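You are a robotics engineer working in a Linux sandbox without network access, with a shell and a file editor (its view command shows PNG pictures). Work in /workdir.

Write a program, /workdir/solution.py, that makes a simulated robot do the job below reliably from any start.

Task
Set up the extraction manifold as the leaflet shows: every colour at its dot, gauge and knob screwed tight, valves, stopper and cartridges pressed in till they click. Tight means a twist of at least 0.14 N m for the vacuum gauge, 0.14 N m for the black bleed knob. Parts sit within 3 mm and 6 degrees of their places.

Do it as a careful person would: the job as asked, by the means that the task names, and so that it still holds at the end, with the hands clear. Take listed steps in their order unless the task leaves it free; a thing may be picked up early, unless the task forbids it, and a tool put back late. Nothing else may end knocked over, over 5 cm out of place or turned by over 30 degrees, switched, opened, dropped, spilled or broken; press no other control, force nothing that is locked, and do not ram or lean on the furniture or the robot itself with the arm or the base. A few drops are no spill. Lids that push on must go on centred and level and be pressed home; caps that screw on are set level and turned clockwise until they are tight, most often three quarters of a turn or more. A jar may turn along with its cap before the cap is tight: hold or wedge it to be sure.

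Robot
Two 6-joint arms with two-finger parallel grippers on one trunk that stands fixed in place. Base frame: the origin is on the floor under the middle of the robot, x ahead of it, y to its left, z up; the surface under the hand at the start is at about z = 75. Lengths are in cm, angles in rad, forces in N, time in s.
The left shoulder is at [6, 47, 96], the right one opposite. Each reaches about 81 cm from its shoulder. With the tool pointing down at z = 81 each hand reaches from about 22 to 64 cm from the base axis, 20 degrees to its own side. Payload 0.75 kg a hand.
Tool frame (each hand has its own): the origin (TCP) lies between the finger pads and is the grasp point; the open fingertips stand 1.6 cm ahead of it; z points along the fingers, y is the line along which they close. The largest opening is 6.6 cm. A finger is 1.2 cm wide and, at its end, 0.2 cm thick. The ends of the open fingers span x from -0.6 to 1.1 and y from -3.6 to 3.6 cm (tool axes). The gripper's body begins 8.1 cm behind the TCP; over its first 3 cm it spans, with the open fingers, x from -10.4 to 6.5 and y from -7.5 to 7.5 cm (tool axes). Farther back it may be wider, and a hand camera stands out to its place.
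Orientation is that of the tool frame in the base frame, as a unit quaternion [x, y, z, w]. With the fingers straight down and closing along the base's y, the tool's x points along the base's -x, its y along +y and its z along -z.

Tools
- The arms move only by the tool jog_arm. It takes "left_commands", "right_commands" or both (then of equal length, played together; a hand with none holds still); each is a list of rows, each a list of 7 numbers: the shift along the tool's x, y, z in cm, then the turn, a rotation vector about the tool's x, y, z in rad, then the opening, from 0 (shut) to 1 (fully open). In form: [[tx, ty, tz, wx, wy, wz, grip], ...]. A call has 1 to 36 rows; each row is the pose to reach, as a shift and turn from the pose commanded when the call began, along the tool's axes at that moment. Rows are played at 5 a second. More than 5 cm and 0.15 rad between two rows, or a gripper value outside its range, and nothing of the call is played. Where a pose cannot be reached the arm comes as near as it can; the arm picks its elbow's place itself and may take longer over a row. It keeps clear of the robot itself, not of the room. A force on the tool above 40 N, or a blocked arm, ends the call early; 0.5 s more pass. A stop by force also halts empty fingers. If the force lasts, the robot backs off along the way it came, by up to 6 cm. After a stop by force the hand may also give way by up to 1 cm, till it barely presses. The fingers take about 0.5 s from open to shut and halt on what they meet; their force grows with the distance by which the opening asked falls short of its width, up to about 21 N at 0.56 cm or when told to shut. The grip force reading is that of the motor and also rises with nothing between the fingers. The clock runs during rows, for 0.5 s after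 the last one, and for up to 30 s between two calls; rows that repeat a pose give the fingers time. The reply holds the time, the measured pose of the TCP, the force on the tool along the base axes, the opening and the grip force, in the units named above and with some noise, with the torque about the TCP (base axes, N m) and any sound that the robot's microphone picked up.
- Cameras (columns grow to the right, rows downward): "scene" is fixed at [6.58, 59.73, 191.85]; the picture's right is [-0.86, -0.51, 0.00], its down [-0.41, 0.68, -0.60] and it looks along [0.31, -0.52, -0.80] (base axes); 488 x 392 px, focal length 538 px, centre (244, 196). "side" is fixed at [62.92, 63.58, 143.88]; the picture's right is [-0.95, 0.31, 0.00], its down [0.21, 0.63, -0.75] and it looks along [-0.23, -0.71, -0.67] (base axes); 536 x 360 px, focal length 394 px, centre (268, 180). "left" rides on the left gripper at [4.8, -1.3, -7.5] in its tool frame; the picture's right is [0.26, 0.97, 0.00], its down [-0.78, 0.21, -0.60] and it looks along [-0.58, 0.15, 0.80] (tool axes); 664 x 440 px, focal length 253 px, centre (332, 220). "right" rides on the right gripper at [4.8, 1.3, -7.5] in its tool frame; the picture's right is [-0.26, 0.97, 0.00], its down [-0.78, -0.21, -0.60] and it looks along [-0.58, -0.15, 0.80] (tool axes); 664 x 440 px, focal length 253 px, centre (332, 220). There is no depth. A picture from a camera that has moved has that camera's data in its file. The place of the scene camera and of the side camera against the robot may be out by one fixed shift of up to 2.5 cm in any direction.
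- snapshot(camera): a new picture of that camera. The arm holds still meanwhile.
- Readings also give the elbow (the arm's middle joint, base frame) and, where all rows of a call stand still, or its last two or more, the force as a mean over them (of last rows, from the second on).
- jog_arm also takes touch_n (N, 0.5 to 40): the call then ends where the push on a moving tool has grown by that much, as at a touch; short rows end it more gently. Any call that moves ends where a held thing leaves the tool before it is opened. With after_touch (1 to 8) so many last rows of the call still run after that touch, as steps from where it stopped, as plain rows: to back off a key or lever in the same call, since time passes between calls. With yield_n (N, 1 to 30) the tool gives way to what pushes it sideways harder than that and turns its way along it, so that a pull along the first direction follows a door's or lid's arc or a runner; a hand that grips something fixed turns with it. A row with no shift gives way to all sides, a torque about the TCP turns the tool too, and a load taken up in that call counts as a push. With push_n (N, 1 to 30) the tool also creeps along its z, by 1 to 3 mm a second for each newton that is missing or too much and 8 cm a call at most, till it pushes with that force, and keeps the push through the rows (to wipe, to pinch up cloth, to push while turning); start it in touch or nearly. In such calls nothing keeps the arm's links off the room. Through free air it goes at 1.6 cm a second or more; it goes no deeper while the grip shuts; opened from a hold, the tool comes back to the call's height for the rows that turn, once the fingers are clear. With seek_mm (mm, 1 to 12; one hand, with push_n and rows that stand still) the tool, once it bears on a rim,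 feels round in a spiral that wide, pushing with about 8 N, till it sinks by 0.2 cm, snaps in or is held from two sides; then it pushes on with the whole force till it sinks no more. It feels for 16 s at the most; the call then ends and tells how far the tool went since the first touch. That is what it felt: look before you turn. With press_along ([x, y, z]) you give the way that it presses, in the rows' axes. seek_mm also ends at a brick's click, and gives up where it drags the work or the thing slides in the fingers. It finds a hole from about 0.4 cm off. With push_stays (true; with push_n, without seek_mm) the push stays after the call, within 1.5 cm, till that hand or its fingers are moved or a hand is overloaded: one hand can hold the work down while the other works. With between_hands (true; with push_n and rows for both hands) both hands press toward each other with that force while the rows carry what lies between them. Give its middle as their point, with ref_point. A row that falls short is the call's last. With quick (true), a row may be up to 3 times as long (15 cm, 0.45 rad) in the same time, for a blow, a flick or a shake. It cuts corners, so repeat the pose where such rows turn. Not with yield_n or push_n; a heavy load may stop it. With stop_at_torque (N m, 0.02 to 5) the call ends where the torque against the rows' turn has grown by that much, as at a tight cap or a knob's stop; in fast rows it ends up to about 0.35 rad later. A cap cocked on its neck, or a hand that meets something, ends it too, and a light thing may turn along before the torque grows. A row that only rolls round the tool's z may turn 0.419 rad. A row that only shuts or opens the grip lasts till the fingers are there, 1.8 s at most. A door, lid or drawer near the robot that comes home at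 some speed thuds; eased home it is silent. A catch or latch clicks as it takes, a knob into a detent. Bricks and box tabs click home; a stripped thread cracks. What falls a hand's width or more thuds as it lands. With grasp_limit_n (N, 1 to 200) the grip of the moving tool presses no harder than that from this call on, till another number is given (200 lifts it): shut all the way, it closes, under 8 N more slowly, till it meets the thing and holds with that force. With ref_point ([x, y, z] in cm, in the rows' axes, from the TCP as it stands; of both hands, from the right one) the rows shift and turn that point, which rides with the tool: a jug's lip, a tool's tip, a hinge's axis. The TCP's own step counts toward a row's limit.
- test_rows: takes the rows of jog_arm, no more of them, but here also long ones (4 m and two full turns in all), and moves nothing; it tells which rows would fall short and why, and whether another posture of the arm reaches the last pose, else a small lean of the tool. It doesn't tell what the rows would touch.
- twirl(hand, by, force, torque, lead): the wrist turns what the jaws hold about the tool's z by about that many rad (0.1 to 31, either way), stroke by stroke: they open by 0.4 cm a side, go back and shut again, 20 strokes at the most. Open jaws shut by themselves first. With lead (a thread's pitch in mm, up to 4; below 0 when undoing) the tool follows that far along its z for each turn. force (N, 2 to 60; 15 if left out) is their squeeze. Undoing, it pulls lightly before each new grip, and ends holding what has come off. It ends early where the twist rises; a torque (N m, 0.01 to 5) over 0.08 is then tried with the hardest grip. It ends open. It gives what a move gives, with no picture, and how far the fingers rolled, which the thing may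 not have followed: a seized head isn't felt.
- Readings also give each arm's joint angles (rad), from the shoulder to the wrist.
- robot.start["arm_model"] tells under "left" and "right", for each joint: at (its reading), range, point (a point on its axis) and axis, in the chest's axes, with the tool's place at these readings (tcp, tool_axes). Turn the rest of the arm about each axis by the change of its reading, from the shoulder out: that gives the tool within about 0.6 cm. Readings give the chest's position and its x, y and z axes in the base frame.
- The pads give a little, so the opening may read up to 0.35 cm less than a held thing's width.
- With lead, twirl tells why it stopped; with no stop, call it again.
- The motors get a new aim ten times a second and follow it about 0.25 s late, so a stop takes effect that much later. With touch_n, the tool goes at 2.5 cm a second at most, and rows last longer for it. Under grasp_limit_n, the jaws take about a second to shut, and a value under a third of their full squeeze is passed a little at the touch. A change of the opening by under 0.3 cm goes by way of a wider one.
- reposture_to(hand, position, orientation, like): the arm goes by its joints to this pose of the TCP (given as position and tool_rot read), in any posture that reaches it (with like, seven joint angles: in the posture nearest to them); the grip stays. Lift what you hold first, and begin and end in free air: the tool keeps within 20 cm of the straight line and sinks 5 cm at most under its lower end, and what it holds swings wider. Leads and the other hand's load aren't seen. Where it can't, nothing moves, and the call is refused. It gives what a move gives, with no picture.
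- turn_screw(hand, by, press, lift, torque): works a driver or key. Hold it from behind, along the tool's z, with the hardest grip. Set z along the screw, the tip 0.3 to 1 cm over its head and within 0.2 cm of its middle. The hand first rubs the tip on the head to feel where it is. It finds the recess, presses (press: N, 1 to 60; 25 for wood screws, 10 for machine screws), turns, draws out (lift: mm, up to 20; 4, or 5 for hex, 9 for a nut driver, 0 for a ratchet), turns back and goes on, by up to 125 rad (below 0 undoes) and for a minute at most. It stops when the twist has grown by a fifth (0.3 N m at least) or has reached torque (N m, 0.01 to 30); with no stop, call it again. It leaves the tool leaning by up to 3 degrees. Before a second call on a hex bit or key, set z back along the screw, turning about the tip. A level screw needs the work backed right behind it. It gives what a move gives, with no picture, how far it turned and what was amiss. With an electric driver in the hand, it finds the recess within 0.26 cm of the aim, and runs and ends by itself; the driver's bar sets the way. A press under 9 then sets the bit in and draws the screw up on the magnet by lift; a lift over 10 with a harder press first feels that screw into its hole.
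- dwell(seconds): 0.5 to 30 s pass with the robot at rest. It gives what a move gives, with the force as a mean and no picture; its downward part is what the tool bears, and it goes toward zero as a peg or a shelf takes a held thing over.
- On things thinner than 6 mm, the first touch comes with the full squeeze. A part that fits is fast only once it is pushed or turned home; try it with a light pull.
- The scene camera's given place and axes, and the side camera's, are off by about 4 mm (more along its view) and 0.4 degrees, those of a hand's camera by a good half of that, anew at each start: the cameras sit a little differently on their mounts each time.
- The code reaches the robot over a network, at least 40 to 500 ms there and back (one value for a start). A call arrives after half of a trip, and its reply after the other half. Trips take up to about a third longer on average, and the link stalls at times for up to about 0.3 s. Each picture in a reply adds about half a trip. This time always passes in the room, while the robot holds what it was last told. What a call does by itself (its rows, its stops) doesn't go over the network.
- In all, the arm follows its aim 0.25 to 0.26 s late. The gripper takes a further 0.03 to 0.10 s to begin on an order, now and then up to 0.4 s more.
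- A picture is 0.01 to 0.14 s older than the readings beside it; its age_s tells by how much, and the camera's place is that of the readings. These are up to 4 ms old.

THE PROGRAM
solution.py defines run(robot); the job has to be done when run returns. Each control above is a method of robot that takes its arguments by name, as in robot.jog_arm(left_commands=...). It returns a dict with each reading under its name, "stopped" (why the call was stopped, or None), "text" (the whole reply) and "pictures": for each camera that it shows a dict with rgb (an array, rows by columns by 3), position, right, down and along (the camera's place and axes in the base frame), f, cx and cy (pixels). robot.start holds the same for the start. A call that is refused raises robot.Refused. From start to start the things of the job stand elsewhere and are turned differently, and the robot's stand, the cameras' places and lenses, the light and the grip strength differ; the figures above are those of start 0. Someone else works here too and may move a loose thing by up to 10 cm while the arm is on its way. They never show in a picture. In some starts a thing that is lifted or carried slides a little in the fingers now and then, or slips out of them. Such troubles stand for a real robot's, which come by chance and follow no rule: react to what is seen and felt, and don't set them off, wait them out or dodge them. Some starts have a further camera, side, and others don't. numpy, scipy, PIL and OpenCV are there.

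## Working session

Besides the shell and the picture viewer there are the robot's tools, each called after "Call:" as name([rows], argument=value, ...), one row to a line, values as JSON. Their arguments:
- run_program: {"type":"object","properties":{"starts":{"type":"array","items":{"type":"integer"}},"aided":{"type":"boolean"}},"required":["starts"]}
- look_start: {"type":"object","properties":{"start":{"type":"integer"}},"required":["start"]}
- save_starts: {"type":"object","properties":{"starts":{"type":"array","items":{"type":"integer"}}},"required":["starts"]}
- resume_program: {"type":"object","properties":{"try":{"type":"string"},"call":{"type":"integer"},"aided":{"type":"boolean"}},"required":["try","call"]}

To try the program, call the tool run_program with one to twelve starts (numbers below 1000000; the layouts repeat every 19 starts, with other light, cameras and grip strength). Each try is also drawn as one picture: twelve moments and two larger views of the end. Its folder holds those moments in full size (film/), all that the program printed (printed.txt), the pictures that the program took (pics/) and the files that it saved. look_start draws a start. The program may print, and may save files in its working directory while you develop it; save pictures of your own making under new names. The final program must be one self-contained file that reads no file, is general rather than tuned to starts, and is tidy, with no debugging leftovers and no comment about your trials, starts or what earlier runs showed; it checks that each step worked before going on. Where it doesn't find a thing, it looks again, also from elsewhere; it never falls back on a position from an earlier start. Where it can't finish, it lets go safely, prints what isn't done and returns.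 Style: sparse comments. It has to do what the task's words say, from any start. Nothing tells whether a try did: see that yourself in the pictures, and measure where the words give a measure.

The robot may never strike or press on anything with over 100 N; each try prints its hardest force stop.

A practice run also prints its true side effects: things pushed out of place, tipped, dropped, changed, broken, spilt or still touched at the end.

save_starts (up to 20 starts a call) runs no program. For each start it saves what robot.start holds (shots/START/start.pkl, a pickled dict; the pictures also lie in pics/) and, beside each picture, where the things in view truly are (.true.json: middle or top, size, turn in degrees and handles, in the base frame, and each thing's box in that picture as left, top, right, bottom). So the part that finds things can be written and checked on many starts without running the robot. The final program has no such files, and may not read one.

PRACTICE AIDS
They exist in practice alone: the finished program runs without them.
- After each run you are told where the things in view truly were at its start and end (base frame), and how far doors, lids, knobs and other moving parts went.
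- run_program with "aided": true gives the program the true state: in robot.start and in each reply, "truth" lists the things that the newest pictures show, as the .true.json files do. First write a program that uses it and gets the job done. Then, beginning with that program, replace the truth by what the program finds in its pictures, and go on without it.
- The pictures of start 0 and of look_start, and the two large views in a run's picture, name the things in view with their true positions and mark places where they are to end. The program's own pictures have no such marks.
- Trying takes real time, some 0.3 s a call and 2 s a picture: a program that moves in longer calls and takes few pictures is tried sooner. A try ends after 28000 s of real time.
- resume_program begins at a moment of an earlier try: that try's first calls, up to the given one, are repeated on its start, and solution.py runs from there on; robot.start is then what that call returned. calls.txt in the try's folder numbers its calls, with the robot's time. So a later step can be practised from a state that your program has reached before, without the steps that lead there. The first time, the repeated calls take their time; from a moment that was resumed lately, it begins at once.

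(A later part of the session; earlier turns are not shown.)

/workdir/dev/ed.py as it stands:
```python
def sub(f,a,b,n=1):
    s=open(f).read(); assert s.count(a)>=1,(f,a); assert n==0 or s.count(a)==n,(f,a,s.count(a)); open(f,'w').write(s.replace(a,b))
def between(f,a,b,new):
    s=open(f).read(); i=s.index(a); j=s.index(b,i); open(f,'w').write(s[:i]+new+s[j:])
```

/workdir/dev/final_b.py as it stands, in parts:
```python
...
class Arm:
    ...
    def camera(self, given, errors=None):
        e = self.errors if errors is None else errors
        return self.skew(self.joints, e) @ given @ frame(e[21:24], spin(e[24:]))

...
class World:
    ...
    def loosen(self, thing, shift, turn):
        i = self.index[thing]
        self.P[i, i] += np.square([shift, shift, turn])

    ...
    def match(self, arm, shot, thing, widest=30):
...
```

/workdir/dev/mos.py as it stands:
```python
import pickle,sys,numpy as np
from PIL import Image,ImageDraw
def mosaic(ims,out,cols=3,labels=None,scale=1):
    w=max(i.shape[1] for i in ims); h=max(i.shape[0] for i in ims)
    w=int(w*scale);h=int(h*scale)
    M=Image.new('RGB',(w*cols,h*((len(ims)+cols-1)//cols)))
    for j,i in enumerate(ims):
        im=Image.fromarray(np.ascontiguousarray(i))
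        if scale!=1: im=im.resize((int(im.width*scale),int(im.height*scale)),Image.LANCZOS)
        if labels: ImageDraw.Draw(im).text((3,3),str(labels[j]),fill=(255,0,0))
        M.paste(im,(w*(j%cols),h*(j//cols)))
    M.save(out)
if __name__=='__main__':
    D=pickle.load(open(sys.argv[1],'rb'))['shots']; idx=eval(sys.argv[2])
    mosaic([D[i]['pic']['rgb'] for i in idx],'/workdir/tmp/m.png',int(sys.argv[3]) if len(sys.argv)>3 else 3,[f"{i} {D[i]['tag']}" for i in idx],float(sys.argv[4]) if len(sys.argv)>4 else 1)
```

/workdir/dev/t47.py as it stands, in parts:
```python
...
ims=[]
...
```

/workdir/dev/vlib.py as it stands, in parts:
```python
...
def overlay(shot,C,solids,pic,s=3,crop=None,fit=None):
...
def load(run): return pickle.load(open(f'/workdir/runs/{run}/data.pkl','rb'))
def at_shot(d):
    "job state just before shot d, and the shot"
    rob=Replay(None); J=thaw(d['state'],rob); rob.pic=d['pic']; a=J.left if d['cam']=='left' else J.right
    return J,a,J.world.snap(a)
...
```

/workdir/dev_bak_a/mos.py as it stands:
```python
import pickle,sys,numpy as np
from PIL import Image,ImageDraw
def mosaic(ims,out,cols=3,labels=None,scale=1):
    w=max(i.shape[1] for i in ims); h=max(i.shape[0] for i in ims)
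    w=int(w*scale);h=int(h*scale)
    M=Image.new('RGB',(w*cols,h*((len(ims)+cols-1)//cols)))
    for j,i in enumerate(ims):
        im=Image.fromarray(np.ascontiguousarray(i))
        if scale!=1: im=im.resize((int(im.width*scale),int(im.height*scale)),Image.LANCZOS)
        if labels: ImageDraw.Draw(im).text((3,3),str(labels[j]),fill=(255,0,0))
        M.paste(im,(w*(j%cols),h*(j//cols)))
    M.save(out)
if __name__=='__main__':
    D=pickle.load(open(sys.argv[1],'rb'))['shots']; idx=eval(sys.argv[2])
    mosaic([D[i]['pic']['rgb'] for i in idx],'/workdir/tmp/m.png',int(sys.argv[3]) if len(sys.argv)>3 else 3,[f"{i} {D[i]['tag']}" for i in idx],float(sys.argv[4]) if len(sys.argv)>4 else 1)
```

View /workdir/runs/048_start178/film.png

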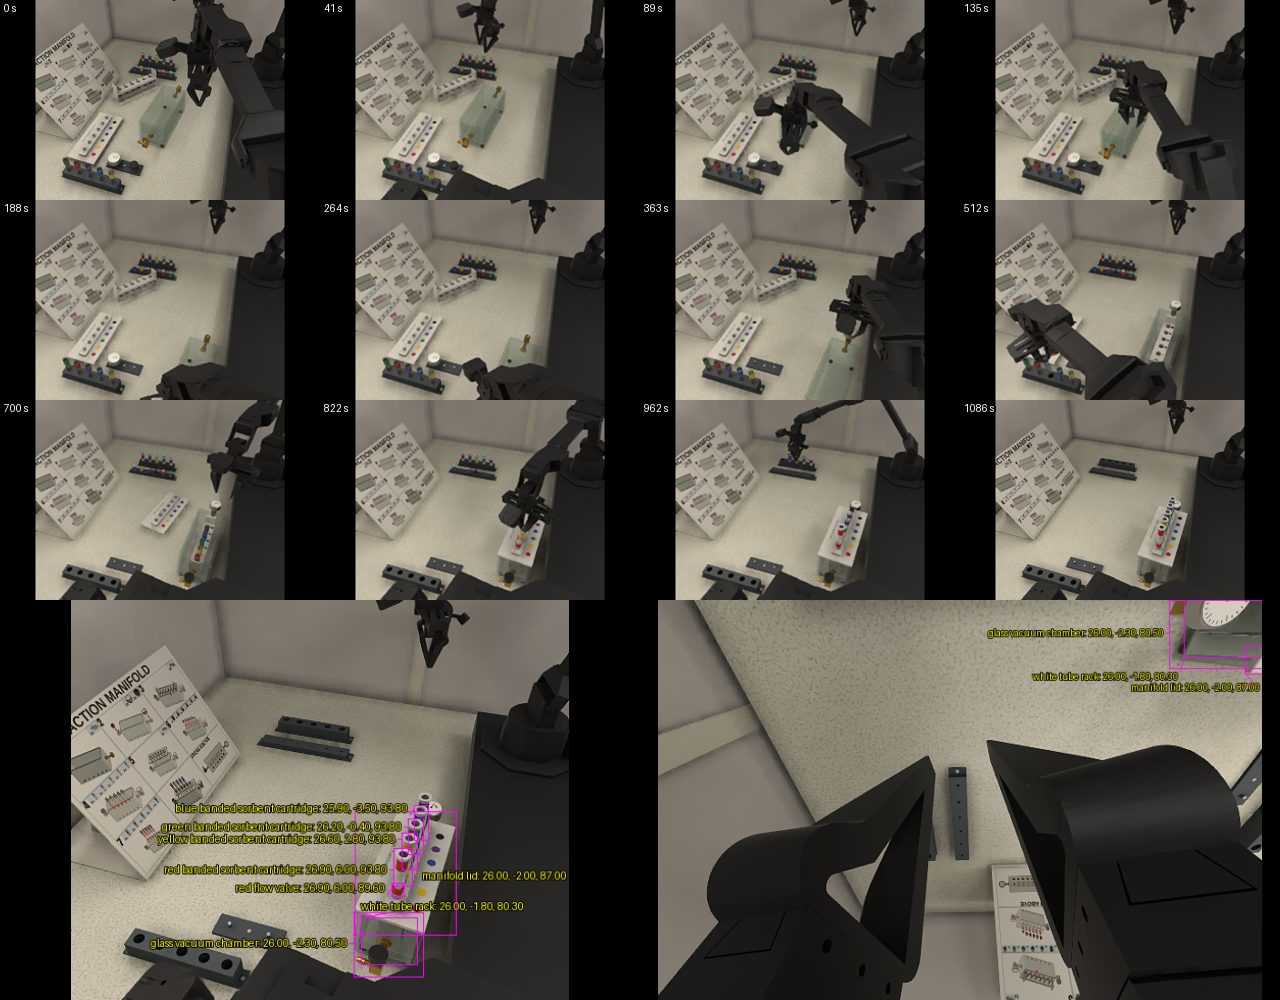

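```bash
cd /workdir/dev; sed -n '/41\/18/,/80\//p' ../runs/048_start181/notes.txt | sed -n 12,30p | cut -c1-120; cat > t51.py <<'E'
from vlib import *
R=load('048_start181'); ims=[]
for i in (19,20,21,22,23,24):
    J,a,shot=at_shot(R['shots'][i]); W=J.world; W.loosen(W.chamber,.1,.01); f=W.match(a,shot,W.chamber)
    print(i,round(f.share,2),round(f.count),round(f.expected),f.x)
    ims.append(overlay(shot,a.camera(shot.T),None,R['shots'][i]['pic'],1,None,f))
cv2.imwrite('../tmp/m181.png',np.vstack([np.hstack(ims[:3]),np.hstack(ims[3:])])[...,::-1])
E
python t51.py; python mos.py ../runs/047_start131/data.pkl "[36,37,38,39,40,41]" 3 0.9
```

```text
55/24 look right ['cha-']
55/24 TROUBLE screwing the knob on the chamber is not where it was 
56/24 drag chamber right [ 0.27 -4.59 10.55] 0 0 slide [37.47 -7.64  0.5 ] [32.34  2.83  0.5 ] 43.56 3
59/25 look right ['cha+'] [37.99 -8.61  0.5 ]
61/26 look right ['cha-']
63/27 look right ['cha+'] [37.94 -8.61  0.5 ]
65/28 look right ['cha+'] [37.96 -8.61  0.5 ]
67/29 look right ['cha-']
68/29 at [-0.01  0.   -0.04]
69/29 close 0.6 0.57 28.9
71/29 dragged [ 1.13 -0.95 -0.04] 0.57
74/29 resync [-0.05  0.03  0.2   0.   -0.    0.  ]
76/30 look right ['cha-']
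79/31 look left ['cha+'] [33.6   2.07  0.49]
79/31 drag chamber left [10.97 -0.27 10.55] 4.71 0 (-9.8, 0, 0) [33.15  2.83  0.58] [24.95  7.26  1.57] 32.6 2
82/32 look left ['cha+'] [33.64  2.12  0.49]
84/33 look left ['cha+'] [33.64  2.1   0.49]
85/33 at [ 0.01 -0.07 -0.06]
86/33 close 0.6 0.57 29.1
19 0.88 26 29 [ 0.05 -0.    0.1   0.    0.    0.  ]
20 0.84 23 27 [-0.03 -0.03  0.01  0.    0.   -0.  ]
21 0.86 101 118 [-0.06  0.04  0.11  0.   -0.   -0.  ]
22 0.88 25 28 [0.05 0.   0.02 0.   0.   0.  ]
23 0.89 23 26 [ 0.04 -0.01 -0.01  0.    0.    0.  ]
24 0.92 26 28 [0.06 0.   0.03 0.   0.   0.  ]
```

View /workdir/tmp/m181.png

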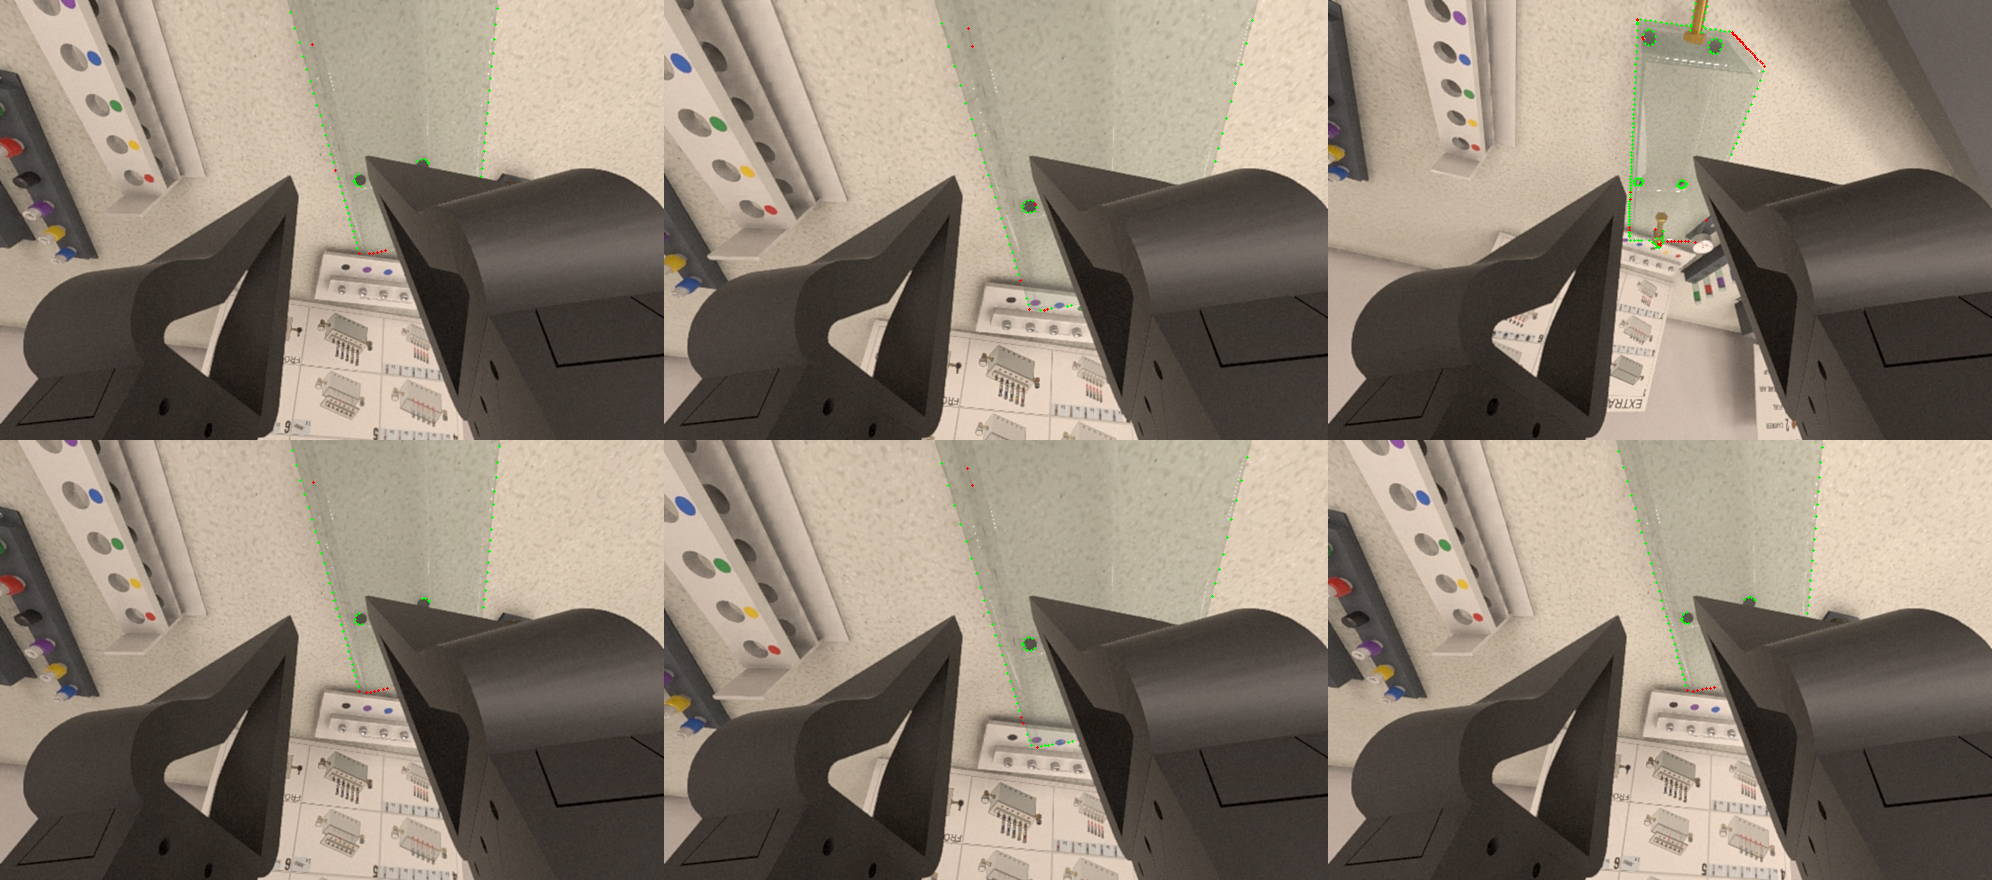

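View /workdir/tmp/m.png

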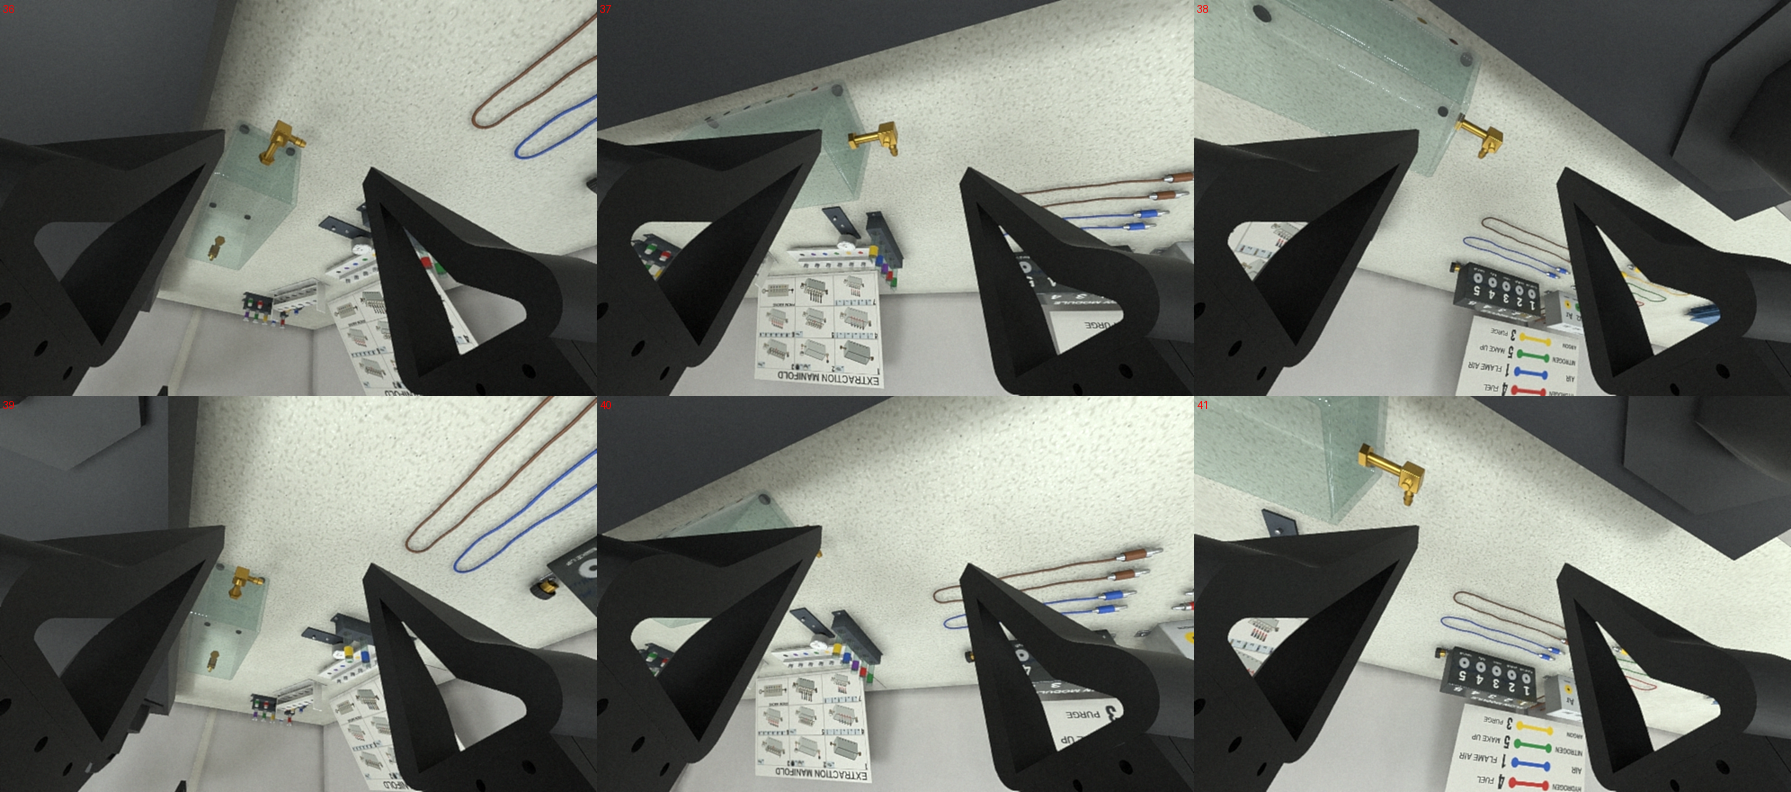

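```bash
cd /workdir/dev; wc -l p*.py; grep -n "def sight" -A40 p4_world.py; grep -n "def close_in" -A40 p*.py
```

```text
   362 p1_motion.py
   331 p2_vision.py
   147 p3_models.py
   283 p4_world.py
   140 p5_room.py
   962 p6_job.py
    10 p7_run.py
  2235 total
112:    def sight(self, arm, shot, thing):
113-        """Updates a thing from a picture, searching the whole picture where it is not in its place."""
114-        if thing.known:
115-            if thing.loose:
116-                self.loosen(thing, 0.1, 0.01)
117-            fit = self.match(arm, shot, thing)
118-            thing.astray = fit.share < 0.33 and fit.expected > 55
119-            thing.doubtful |= fit.share < 0.55 and fit.expected > 55
120-            if fit.share > 0.55 and fit.count > 25:
121-                self.absorb(fit)
122-                return True
123-            if not thing.loose:
124-                return False
125-        return self.search(arm, shot, thing)
126-
127-    def search(self, arm, shot, thing):
128-        before, found = (self.x.copy(), self.P.copy(), thing.known), None
129-        for T in guesses(shot, arm.camera(shot.T), thing.probes, self.bench + thing.level, thing is self.chamber):
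130-            if any(o.known and not o.loose and o is not thing and (np.abs(at(inv(self.pose(o)), T[:3, 3])[:2]) <
131-                                                                   np.add(o.size[:2], 1)).all() for o in self.things):
132-                continue
133-            self.put(thing, T, 0.6, 0.04)
134-            if not thing.loose and not self.stock(arm, shot, thing):
135-                continue
136-            fit = self.match(arm, shot, thing, 12)
137-            if fit.share < 0.5 or fit.count < 40:
138-                continue
139-            marks = fit.good[np.array([s.mark for s in thing.solids])[fit.outline.owner]]
140-            whole = fit.share > 0.68 and (fit.count > 65 or thing is self.stand) and marks.sum() > max(8, 0.45 * len(marks))
141-            told = marks.sum() > max(26, (1.28 - fit.share) * len(marks))
142-            if (whole or told) and (found is None or merit(fit) > found[0]):
143-                found = merit(fit), fit, T, [(p, p.place) for p in thing.parts]
144-        self.x, self.P, thing.known = before
145-        if not thing.loose:
146-            self.unstock(thing)
147-        if found is None:
148-            return False
149-        _, fit, T, parts = found
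150-        self.put(thing, T, 3., 0.3)
151-        thing.astray = False
152-        for part, place in parts:
p6_job.py:207:    def close_in(self, arm, thing, aim, heights, part=None):
p6_job.py-208-        """Comes down on the pose that `aim` gives, looking at the thing from a far and a near height."""
p6_job.py-209-        planned, bias = aim(), np.zeros(3)
p6_job.py-210-        far, near = -heights[0] * planned[:3, 2], heights[1] * unit(UP - planned[:3, 2])
p6_job.py-211-
p6_job.py-212-        def seen_from(move, offset):
p6_job.py-213-            move(arm, self.within_reach(arm, shifted(aim(), offset)))
p6_job.py-214-            seen = self.look(arm, thing or self.world.stand)
p6_job.py-215-            located = part is not None and self.world.locate(arm, self.shot, part)
p6_job.py-216-            if gap(planned, aim()) > 2.5:
p6_job.py-217-                raise Trouble(f"the {(thing or part).name} has moved")
p6_job.py-218-            return bool(seen) if thing else located
p6_job.py-219-
p6_job.py-220-        if not (seen_from(self.travel, far) and seen_from(self.go, near)):
p6_job.py-221-            if thing:
p6_job.py-222-                self.find(thing)
p6_job.py-223-                self.use(arm)
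p6_job.py-224-            if not (seen_from(self.travel, far) + seen_from(self.go, near) or part):
p6_job.py-225-                raise Trouble(f"the {thing.name} is not where it was")
p6_job.py-226-        for _ in range(3):
p6_job.py-227-            self.go(arm, shifted(aim(), bias), step=1.5)
p6_job.py-228-            off = (arm.pose - aim())[:3, 3]
p6_job.py-229-            note('at', off)  #D
p6_job.py-230-            if np.linalg.norm(off * [1, 1, 0.7]) < 0.4:
p6_job.py-231-                return
p6_job.py-232-            bias -= 0.7 * off * (off[2] < 0.4)
p6_job.py-233-            seen_from(self.go, near)
p6_job.py-234-        self.go(arm, shifted(aim(), bias), step=1.5)
p6_job.py-235-
p6_job.py-236-    def close(self, arm, width):
p6_job.py-237-        before, opening = arm.read("opening"), arm.jaws(width + 0.25, 0)
p6_job.py-238-        arm.unsure = True
p6_job.py-239-        note('close', width, opening, arm.read('grip_force'))  #D
p6_job.py-240-        if not width - 0.55 < opening < width + 0.3:
p6_job.py-241-            arm.jaws(before)
p6_job.py-242-            raise Trouble(f"the {arm.name} fingers closed to {opening} cm instead of {width}")
p6_job.py-243-
p6_job.py-244-    def take_hold(self, thing, grip):
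p6_job.py-245-        arm = grip.arm
p6_job.py-246-        self.use(arm)
p6_job.py-247-        arm.jaws(grip.opening)
```

```bash
cd /workdir/dev; python - <<'E'
from ed import sub
sub('p4_world.py', "if fit.share > 0.55 and fit.count > 25:", "if fit.share > 0.55 and fit.count > 25 or fit.share > 0.8 and fit.count > 15:")
E
cat p6_job.py | sed -n 1,480p
```

```text
# ---------------------------------------------------------------- the job

SCREW_PLACE, FILL_PLACE = np.array([26.5, 12., np.pi / 2]), np.array([26.5, -2.5, np.pi / 2])
VIEWS = {"left": [(52, 17, 0.4), (55, 20, -1.4), (62, 4, -0.5), (40, -8, -1.)],
         "right": [(57, -38, -0.6), (57, -40, 1.4), (58, -18, 0.6), (40, -12, 1.)]}
SEARCH_VIEWS = [(0., 31), (0.7, 37), (-0.7, 27)]
# How the lid lies when one side of its plug rides on the chamber's rim.
ON_THE_RIM = [frame([0.6 * u, 0.6 * v, PLUG / 2], spin([v * PLUG / 9.4, -u * PLUG / 22, 0]))
              for u, v in ((1, 0), (-1, 0), (0, 1), (0, -1))]
SEAT_SPREAD = np.diag(np.square([0.4, 0.4, 0.15, 0.012, 0.012, 0.02]))


def view(target, facing, distance, tilt=0.55):
    """The tool pose from which the hand camera has the target in the free part of its picture."""
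    T = tool([0, 0, 0], facing, tilt - 0.33)
    return shifted(T, target - distance * (np.sin(tilt) * flat(facing) - np.cos(tilt) * UP) - at(T, [4.8, 0, -7.5]))


def upright(T, hold, tip):
    """The tool pose near T in which a held part stands upright with its lower end at `tip`."""
    axis = np.cross(T[:3, :3] @ hold[:3, 2], UP)
    R = spin(axis / np.sinc(np.arcsin(np.linalg.norm(axis)) / np.pi)) @ T[:3, :3]
    return frame(tip - R @ hold[:3, 3], R)


def holding(part, P, facing, lean):
    """The tool pose that has a part standing at P between its pads."""
    return pinch(at(P, [0, 0, part.grasp]), facing, lean, 0.05 if part.kind in PORTS else 0.27)


def cheapest(option):
    return option[0]


class Hands:
    """Looking, travelling, gripping and dragging."""

    def __init__(self, robot):
        self.link = Link(robot)
        self.left, self.right = self.arms = [Arm(self.link, name) for name in ("left", "right")]
        self.world = World(self.link, self.arms)
        self.drags, self.searches, self.shot, self.taken_at, self.patience = 0, 0, None, None, 20

    def rest_pose(self, arm):
        side = np.sign(arm.shoulder[1])
        return tool([30, 42 * side, 104], -0.2 * side)

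    def use(self, arm):
        for other in self.arms:
            if other is not arm and np.linalg.norm(other.pose[:3, 3] - self.rest_pose(other)[:3, 3]) > 4:
                self.travel(other, self.rest_pose(other))

    def within_reach(self, arm, T):
        for _ in range(30):
            if arm.solve(T, 0., 0.5) is not None:
                return T
            T = shifted(T, -0.7 * flat(arm.bearing(at(T, [0, 0, -HAND]))))
        raise Trouble(f"the {arm.name} arm cannot get near {np.round(T[:3, 3], 1)}")

    def outline(self, arm):
        points = hand_points(min(arm.read("opening"), FULL_OPEN))
        return points if arm.load is None else np.vstack([points, at(arm.hold, shell(arm.load.blocks))])

    def clear(self, arm, T):
        """T, or a pose near it that is within reach and over all that stands there."""
        ground = Ground(self.world, 1.2)
        for _ in range(2):
            T = self.within_reach(arm, shifted(T, max(ground.depth(at(T, self.outline(arm))).max() + 1.5, 0) * UP))
        return T

    def travel(self, arm, T, step=4.):
        """Rises, crosses over all that stands in the way, and sinks to T."""
        if arm.unsure:
            self.go(arm, self.clear(arm, arm.pose))
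            before = arm.pose  #D
            arm.reposture(arm.command)
            note('resync', nudge(before, arm.pose, before[:3, 3]))  #D
        start, end = arm.joints, arm.solve(T)
        if end is None:
            raise Trouble(f"the {arm.name} arm cannot reach {np.round(T[:3, 3], 1)}")
        ground, points = Ground(self.world, 1.2), self.outline(arm)
        n = int(np.abs((end - start) * [55, 35, 35, 20, 20, 12]).max() / 2) + 2
        poses = [arm.skew(q) @ arm.forward(q) for q in np.linspace(start, end, n)]
        for _ in range(2):
            need = np.array([P[2, 3] + max(ground.depth(at(P, points)).max() + 1.5, 0) for P in poses])
            need = np.max([need, np.r_[need[1:], 0], np.r_[0, need[:-1]]], 0)
            need = np.minimum(np.maximum.accumulate(need), np.maximum.accumulate(need[::-1])[::-1])
            poses = [self.within_reach(arm, shifted(P, (z - P[2, 3]) * UP)) for P, z in zip(poses, need)]
        poses = poses[:-1:2] + poses[-1:]
        ends = [self.within_reach(arm, shifted(P, t * (Q[2, 3] - P[2, 3]) * UP))
                for P, Q in ((arm.pose, poses[0]), (T, poses[-1])) for t in (0.5, 0.75)]
        rising = ends[:2] if poses[0][2, 3] - arm.pose[2, 3] > 6 else []
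        sinking = ends[:1:-1] if poses[-1][2, 3] - T[2, 3] > 6 else []
        self.go(arm, *rising, *poses, *sinking, T, step=step)

    def go(self, arm, *poses, step=3.):
        self.check(arm, arm.move(*poses, step=step))

    def check(self, arm, stopped):
        load = arm.load
        if load is not None and (arm.read("opening") < 0.3 or "left the tool" in str(stopped)):
            arm.load = None
            if isinstance(load, Part):
                load.rest(None, arm.pose @ arm.hold)
            else:
                self.world.put(load, arm.pose @ arm.hold, 2., 0.2)
            self.let_go(arm, arm.read("opening") + 1.1)
            self.rise(arm, 7)
            arm.jaws(FULL_OPEN)
            checkpoint(self, 'dropped ' + load.name)  #D
            raise Trouble(f"the {load.name} slipped out of the fingers")
        if stopped:
            raise Trouble(f"the {arm.name} arm was stopped: {stopped}")

    def look(self, arm, *things):
        """Takes a picture and updates the things from it. Returns those that it showed."""
        self.shot = self.world.snap(arm)
        seen = [thing for thing in things if self.world.sight(arm, self.shot, thing)]
        note('look', arm.name, [t.name[:3] + ('+' if t in seen else '-') for t in things], *[self.world.x[self.world.index[t]] for t in seen[:2]])  #D
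        return seen

    def look_at(self, arm, target, facing, distance, *things):
        self.use(arm)
        self.travel(arm, self.clear(arm, view(np.array(target, float), facing, distance)), 4.5)
        return self.look(arm, *things)

    def nearer_arm(self, point):
        return min(self.arms, key=lambda arm: np.linalg.norm(arm.shoulder[:2] - point[:2]))

    def find(self, thing):
        """Looks for a thing where it was, then from all round."""
        world, group = self.world, self.world.joined(thing)
        if thing.known:
            p = at(world.pose(thing), [0, 0, 3])
            arm = self.nearer_arm(p)
            for turn, distance in ((0, 34), (0.6, 40), (-0.6, 30)):
                if self.look_at(arm, p, arm.bearing(p) + turn, distance, *group):
                    return
        turn, distance = SEARCH_VIEWS[self.searches % len(SEARCH_VIEWS)]
        self.searches += 1
        for x, y in [(x, y) for y in (-15, -35, 8, 28) for x in (40, 63)]:
            arm = self.nearer_arm(np.array([x, y]))
            if self.look_at(arm, [x, y, world.bench + 2], arm.bearing([x, y]) * 0.6 + turn, distance, *group):
                return
        raise Trouble(f"the {thing.name} is not to be seen")

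    def look_round(self, arm, point, distance):
        """Pictures of a point from three sides, each with its camera's pose."""
        self.searches += 1
        views = []
        for turn in np.array([-0.8, 0, 0.8]) + 0.25 * np.sin(2 * self.searches):
            self.look_at(arm, point, arm.bearing(point) + turn, distance, self.world.chamber, self.world.stand)
            views.append((self.shot, arm.camera(self.shot.T)))
        return views

    def find_fallen(self, thing):
        """Finds how the rack or the lid lies after it has left the fingers."""
        world = self.world
        thing.lie, thing.level, thing.tilt = LOST, 0., np.eye(4)
        p = at(world.pose(thing), [0, 0, 9])
        for arm in sorted(self.arms, key=lambda arm: arm is not self.nearer_arm(p)):
            T = world.seek_fallen(self.look_round(arm, p, 30), thing)
            if T is not None:
                world.put(thing, T, 0.3, 0.03)
                on_bench = T[2, 3] < world.bench + 0.6 and T[2, 2] > 0.99
                thing.lie, thing.tilt = (FLAT, np.eye(4)) if on_bench else (ASKEW, inv(world.pose(thing)) @ T)
                return
        self.find(thing)
        thing.lie = FLAT

    def find_stray(self, part):
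        """Looks for the knob or the gauge where it was last, then all over the bench, and then closely."""
        world, last = self.world, np.r_[at(part.place, part.head)[:2], self.world.bench + 2]
        part.rest(None, part.place)
        places = [np.array([x, y, last[2]]) for x in (30, 54) for y in (-36, -12, 12, 36)]
        for p in [last] + sorted(places, key=lambda p: np.linalg.norm(p - last)):
            for distance, span, least in ((30, 14, 12), (20, 0, 20)):
                fit = world.seek_stray(self.look_round(self.nearer_arm(p), p, distance), part, p, span)
                if fit.count <= least or fit.share <= (0.42 if span or part.kind == "gauge" else 0.6):
                    break
                p = at(fit.T, part.head)
            else:
                part.place, part.stray = fit.T, True
                return
        raise Impasse(f"the {part.name} is lost")

    def survey(self):
        world = self.world
        for arm in self.arms:
            arm.reposture(arm.solve(self.rest_pose(arm)))
        for arm in self.arms:
            for x, y, facing in VIEWS[arm.name]:
                self.look_at(arm, [x, y, world.bench + 2], facing, 38, *world.things)
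        for thing in world.things:
            if not thing.known:
                self.find(thing)
        for arm, holder in ((self.right, world.valves), (self.left, world.tubes)):
            self.use(arm)
            p = at(world.pose(holder), [0, 0, 24]) - [8, 0, 0]
            for turn in (-2., -0.7, 0.7, 2.):
                self.travel(arm, self.within_reach(arm, tool(p, arm.bearing(p) + turn)))
                self.look(arm, *(thing for thing in world.things if not thing.loose))
            note('mount', arm.errors[21:24], np.sqrt(np.diag(world.P))[world.index[arm][21:24]])  #D

    def close_in(self, arm, thing, aim, heights, part=None):
        """Comes down on the pose that `aim` gives, looking at the thing from a far and a near height."""
        planned, bias = aim(), np.zeros(3)
        far, near = -heights[0] * planned[:3, 2], heights[1] * unit(UP - planned[:3, 2])

        def seen_from(move, offset):
            move(arm, self.within_reach(arm, shifted(aim(), offset)))
            seen = self.look(arm, thing or self.world.stand)
            located = part is not None and self.world.locate(arm, self.shot, part)
            if gap(planned, aim()) > 2.5:
                raise Trouble(f"the {(thing or part).name} has moved")
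            return bool(seen) if thing else located

        if not (seen_from(self.travel, far) and seen_from(self.go, near)):
            if thing:
                self.find(thing)
                self.use(arm)
            if not (seen_from(self.travel, far) + seen_from(self.go, near) or part):
                raise Trouble(f"the {thing.name} is not where it was")
        for _ in range(3):
            self.go(arm, shifted(aim(), bias), step=1.5)
            off = (arm.pose - aim())[:3, 3]
            note('at', off)  #D
            if np.linalg.norm(off * [1, 1, 0.7]) < 0.4:
                return
            bias -= 0.7 * off * (off[2] < 0.4)
            seen_from(self.go, near)
        self.go(arm, shifted(aim(), bias), step=1.5)

    def close(self, arm, width):
        before, opening = arm.read("opening"), arm.jaws(width + 0.25, 0)
        arm.unsure = True
        note('close', width, opening, arm.read('grip_force'))  #D
        if not width - 0.55 < opening < width + 0.3:
            arm.jaws(before)
            raise Trouble(f"the {arm.name} fingers closed to {opening} cm instead of {width}")

    def take_hold(self, thing, grip):
        arm = grip.arm
        self.use(arm)
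        arm.jaws(grip.opening)
        self.close_in(arm, thing, lambda: self.world.pose(thing) @ grip.T, (9, 3.5))
        self.close(arm, grip.width)

    def drag(self, thing, grips, wish, shortfall, enough):
        world = self.world
        for _ in range(8):
            if shortfall(world.x[world.index[thing]]) <= enough:
                return
            self.drags += 1
            grip, way = plan_drag(world, thing, grips, wish, shortfall, self.drags)
            note('drag', thing.name, grip.arm.name, grip.T[:3, 3], grip.facing, grip.lean, grip.motion, way[0], way[-1], plan_drag.best[0], len(plan_drag.best[3]))  #D
            arm, first = grip.arm, world.pose(thing)
            self.take_hold(thing, grip)
            error = world.pose(thing)[:3, 3] - first[:3, 3]
            poses = [frame([x, y, world.bench + 0.1] + error * (1 - k / len(way)), rot_z(yaw))
                     for k, (x, y, yaw) in enumerate(way)]
            try:
                self.go(arm, *[T @ grip.T for T in poses], step=1.2)
            finally:
                arm.relax()
                note('dragged', arm.pose[:3, 3] - (poses[-1] @ grip.T)[:3, 3], arm.read('opening'))  #D
                world.put(thing, arm.pose @ inv(grip.T), 0.7, 0.06)
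                arm.jaws(grip.opening)
            self.travel(arm, self.within_reach(arm, shifted(arm.pose, 9 * UP)))
            if not self.look(arm, thing):
                self.find(thing)
        raise Trouble(f"the {thing.name} does not follow the hand")

    def best_hold(self, arm, part, P, lean, rise, ground):
        """The cost and facing of the best way to hold a part that stands at P."""
        points, out = hand_points(part.width + 0.9), []
        for facing in arm.bearing(P[:3, 3]) + np.linspace(-1.5, 1.5, 31):
            T = holding(part, P, facing, lean)
            wrist = at(T, [0, 0, -HAND]) - arm.shoulder
            far, roll = np.linalg.norm(wrist + rise * UP), abs(wrap(facing - heading(wrist)))
            touching = [np.sqrt((g.depth(at(T, points)) > -0.1).sum()) for g in ground]
            beyond = far > WRIST_REACH or (lean > 0 and roll > 1.2)
            out.append((1e3 * beyond + roll + 10 * touching[0] + touching[1], facing))
        return min(out)

    def pick(self, arm, part, goal, headroom):
        """Grips a part and draws it out of its holder. Returns a tool pose that would hold it at the goal."""
        world = self.world
        self.use(arm)
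        rise = 0 if part.home in (None, world.lid) else part.home.mouth - part.home.seat + 0.9
        ground, options = [Ground(world, margin, part) for margin in (0.2, 0.7)], []
        for lean in np.arange(0, 0.75, 0.07):
            taking, here = self.best_hold(arm, part, world.where(part), lean, rise, ground)
            setting, there = self.best_hold(arm, part, goal, lean, headroom, ground)
            options.append((taking + setting + 8 * lean, lean, here, there))
        cost, lean, here, there = min(options)
        note('pick', part.name, round(cost, 1), lean, round(here, 2), round(there, 2))  #D
        if cost > 1e3:
            raise Trouble(f"the {part.name} is out of reach")
        arm.jaws(part.width + 1.3)
        self.close_in(arm, part.home, lambda: holding(part, world.where(part), here, lean), (10, 3.2), part)
        part.rest(None, world.where(part))
        self.close(arm, part.width)
        self.lift(arm, part, part.place, rise)
        return holding(part, goal, there, lean)

    def lift(self, arm, load, P, rise):
        hold = inv(arm.pose) @ P
        aside = at(hold, [0, 0, load.grasp])[1]
        arm.load, arm.hold, self.taken_at = load, shifted(hold, [0, -aside, 0]), arm.pose
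        if rise:
            self.rise(arm, rise)
        self.review(arm)

    def review(self, arm, *things):
        """Looks at how the load sits in the fingers."""
        self.look(arm, *things)
        self.world.in_hand(arm, self.shot)

    def part_aim(self, arm, thing, mouth, T):
        return lambda height: upright(T, arm.hold, at(self.world.pose(thing), mouth) + height * UP)

    def thing_aim(self, arm, level):
        return lambda height: self.world.pose(self.world.chamber) @ frame((level + height) * UP) @ inv(arm.hold)

    def offset(self, arm, aim):
        """How far the lower end of the load is from the mouth that it is aimed at."""
        return (arm.pose @ arm.hold)[:3, 3] - (aim(0) @ arm.hold)[:3, 3]

    def bring(self, arm, thing, aim, heights):
        """Carries the load over its place and lowers it, looking from each height but the last."""
        if np.linalg.norm(self.offset(arm, aim)[:2]) > 1.5:
            self.travel(arm, self.within_reach(arm, aim(heights[0])))
        else:
            self.go(arm, self.within_reach(arm, aim(heights[0])), step=1.)
        for k, height in enumerate(heights[1:]):
            before = aim(0)
            self.review(arm, thing)
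            if thing.astray:
                self.find(thing)
                self.use(arm)
            if gap(before, aim(0)) > 0.8 or gap(arm.pose, aim(heights[k])) > 4:
                self.travel(arm, self.within_reach(arm, aim(heights[k])), 1.5)
                self.review(arm, thing)
            self.go(arm, self.within_reach(arm, aim(height)), step=0.7)
        note('miss', self.offset(arm, aim), unspin((arm.pose @ inv(aim(0)))[:3, :3]))  #D

    def enter(self, arm, thing, aim, first, depth):
        """Starts the load into its opening, feeling round for it where it stands on the edge."""
        for height in (first, 2.5, 2.5):
            self.bring(arm, thing, aim, (height, 1.4, 0.4))
            self.go(arm, aim(-depth), step=0.4)
            note('entered', self.offset(arm, aim))  #D
            if self.offset(arm, aim)[2] > -0.6 * depth:
                ring = [shifted(aim(-depth), 0.35 * flat(a)) for a in np.arange(9) * np.pi / 4]
                self.check(arm, arm.press(aim(-depth), 1, ring + [aim(-depth)]))
                note('felt', self.offset(arm, aim))  #D
            if self.offset(arm, aim)[2] < -0.6 * depth:
                return
        raise Trouble(f"the {arm.load.name} does not go in")

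    def let_go(self, arm, width):
        arm.relax()
        arm.jaws(width)
        arm.load = None

    def rise(self, arm, height):
        self.go(arm, self.within_reach(arm, shifted(arm.pose, height * UP)), step=1.5)

    def leave(self, arm, part, home, place):
        """Lets go of a part and rises. A cartridge's flange may cling to a finger, and comes off it only sideways."""
        self.let_go(arm, part.width + 1.1)
        part.rest(home, place)
        if part.kind == "cartridge":
            ground = Ground(self.world, 0.15, part)
            way = [shifted(arm.pose, d * flat(heading(arm.pose[:2, 0]))) for d in (0.9, 1.8, 2.7)]
            note('leave', max(ground.depth(at(T, self.outline(arm))).max() for T in way))  #D
            if all(ground.depth(at(T, self.outline(arm))).max() < 0 for T in way):
                self.go(arm, *way)
        self.rise(arm, 4)

    def inspect(self, arm, part):
        """How far from its seat a part stands that was just let go. It counts as lost where it is not seen."""
        world, thing, seat = self.world, part.home, part.place
        for turn in (None, 0.5, -0.5):
            if turn is None:
                self.look(arm, thing)
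            else:
                if thing.astray:
                    self.find(thing)
                p = at(world.where(part), [0, 0, part.grasp])
                self.look_at(arm, p, arm.bearing(p) + turn, 18, thing)
            if world.locate(arm, self.shot, part, 0, 0.08, 0.25, 0.05):
                note('inspect', at(part.place, [0, 0, part.grasp]) - at(seat, [0, 0, part.grasp]))  #D
                return at(part.place, [0, 0, part.grasp]) - at(seat, [0, 0, part.grasp])
        part.rest(None, world.where(part))
        raise Trouble(f"the {part.name} is not in its place")

    def put_back(self, arm, T):
        """Stands the held part in its place in the holder."""
        part = arm.load
        holder, seat = part.slot
        aim = self.part_aim(arm, holder, np.r_[seat[:2], holder.mouth], T)
        self.enter(arm, holder, aim, 4, min(holder.mouth - holder.seat, 1.5))
        self.go(arm, aim(holder.seat - holder.mouth + 0.1), step=0.7)
        self.leave(arm, part, holder, frame(seat))

    def at_hand(self, part, p, margin):
        """Whether the left hand could take a part that stands at p from straight above."""
        return self.best_hold(self.left, part, frame(p), 0, 4, [Ground(self.world, margin, part)] * 2)[0] < 2

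    def turn_up(self, part):
        """Turns a stray part as far toward upright as a wrist allows and sets it on free bench. False without room."""
        world, P, opening = self.world, part.place, part.width + 1.8
        ground, points, leans = Ground(world, 0.5, part), hand_points(opening), np.arange(-0.8, 0.85, 0.1)
        head, tilt, rests = at(P, part.head), np.arccos(np.clip(P[2, 2], -1, 1)), part.resting_tilts
        ways, room = np.arange(12) * np.pi / 6, Ground(world, 4., part)
        spots = [np.array([x, y, world.bench]) for x in (37, 40, 43, 46) for y in range(0, 36, 5)]
        spots = [p for p in spots if room.depth(p + UP) < 0 and self.at_hand(part, p, 1.5)]

        def cost(arm, T):
            if (ground.depth(at(T, points)) + 0.1 * (1.7 - points[:, 2])).max() > 0:
                return 1e3
            return arm.strain(T) + arm.strain(shifted(T, 8 * UP))

        @functools.lru_cache(None)
        def setting(arm, lean, height):
            poses = [pinch(p + height * UP, way, lean) for p in spots for way in ways]
            return min(((cost(arm, T) + 0.02 * np.linalg.norm(T[:3, 3] - head), T) for T in poses), key=cheapest, default=(1e3, None))

        options, facings = [], heading(P[:2, 2]) + (ways[::6] if np.sin(tilt) > 0.3 else ways)
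        for arm, facing, lean in itertools.product(self.arms, facings, leans):
            raised = max(1.25 - part.head_height(tilt), 0)
            T = pinch(head + raised * UP, facing, lean)
            taking = cost(arm, T) + 2 * (arm is not self.nearer_arm(head))
            for after in leans if taking < 1e3 else ():
                hold = inv(pinch(raised * UP, facing, lean)) @ shifted(P, -head)
                Q = pinch(np.zeros(3), 0, after) @ hold
                new = np.arccos(np.clip(Q[2, 2], -1, 1))
                rest = rests[np.abs(rests - new).argmin()]
                if abs(new - rest) < 0.2 and (rest < tilt - 0.3 or rest == 0):
                    putting, S = setting(arm, after, round(part.head_height(new) - at(Q, part.head)[2], 1))
                    options.append((taking + putting + 20 * rest + 15 * abs(new - rest), arm, T, S))
        total, arm, T, S = min(options, key=cheapest, default=[1e3] * 4)
        note('turn up', round(total, 1), round(tilt, 2), *([arm.name, T[:3, 2], S[:3, 2], S[:3, 3]] if total < 1e3 else []))  #D
        if total >= 1e3:
            return False
        self.use(arm)
        arm.jaws(opening)
        self.travel(arm, self.within_reach(arm, shifted(T, 5 * unit(UP - T[:3, 2]))))
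        self.go(arm, T, step=1.)
        part.rest(None, P)
        self.close(arm, part.width)
        arm.load, arm.hold, self.taken_at = part, inv(arm.pose) @ P, arm.pose
        self.travel(arm, shifted(S, 4 * UP))
        self.go(arm, shifted(S, (at(S @ inv(T), head) - at(S @ arm.hold, part.head))[2] * UP - 0.1 * UP), step=0.6)
        note('set down', (arm.pose @ arm.hold)[:3, 2:], arm.read('opening'))  #D
        part.place = arm.pose @ arm.hold
        self.let_go(arm, opening)
        self.rise(arm, 6)
        return True

    def stand_up(self, part):
        """Finds the knob or the gauge that has fallen, and stands it on its nut where the left hand can take it."""
        for _ in range(6):
            self.find_stray(part)
            foot = np.maximum(at(part.place, part.head) - part.head, [-np.inf, -np.inf, self.world.bench])
            if part.place[2, 2] > 0.96 and self.at_hand(part, foot, 0.6):
                part.place = frame(foot)
                return
            if not self.turn_up(part):
                self.move_chamber(FILL_PLACE + [0, 27 if part.place[1, 3] < SCREW_PLACE[1] else -5, 0])
        raise Impasse(f"the {part.name} does not stand up")

    def recover(self, part, thing, seat):
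        """Looks whether a lost part stands where it was to go or in its holder, or has fallen on the bench."""
        world, last = self.world, part.place
        for home, place, needed in ((thing, seat, 2), (*part.slot, 1)) * (part.home is None):
```

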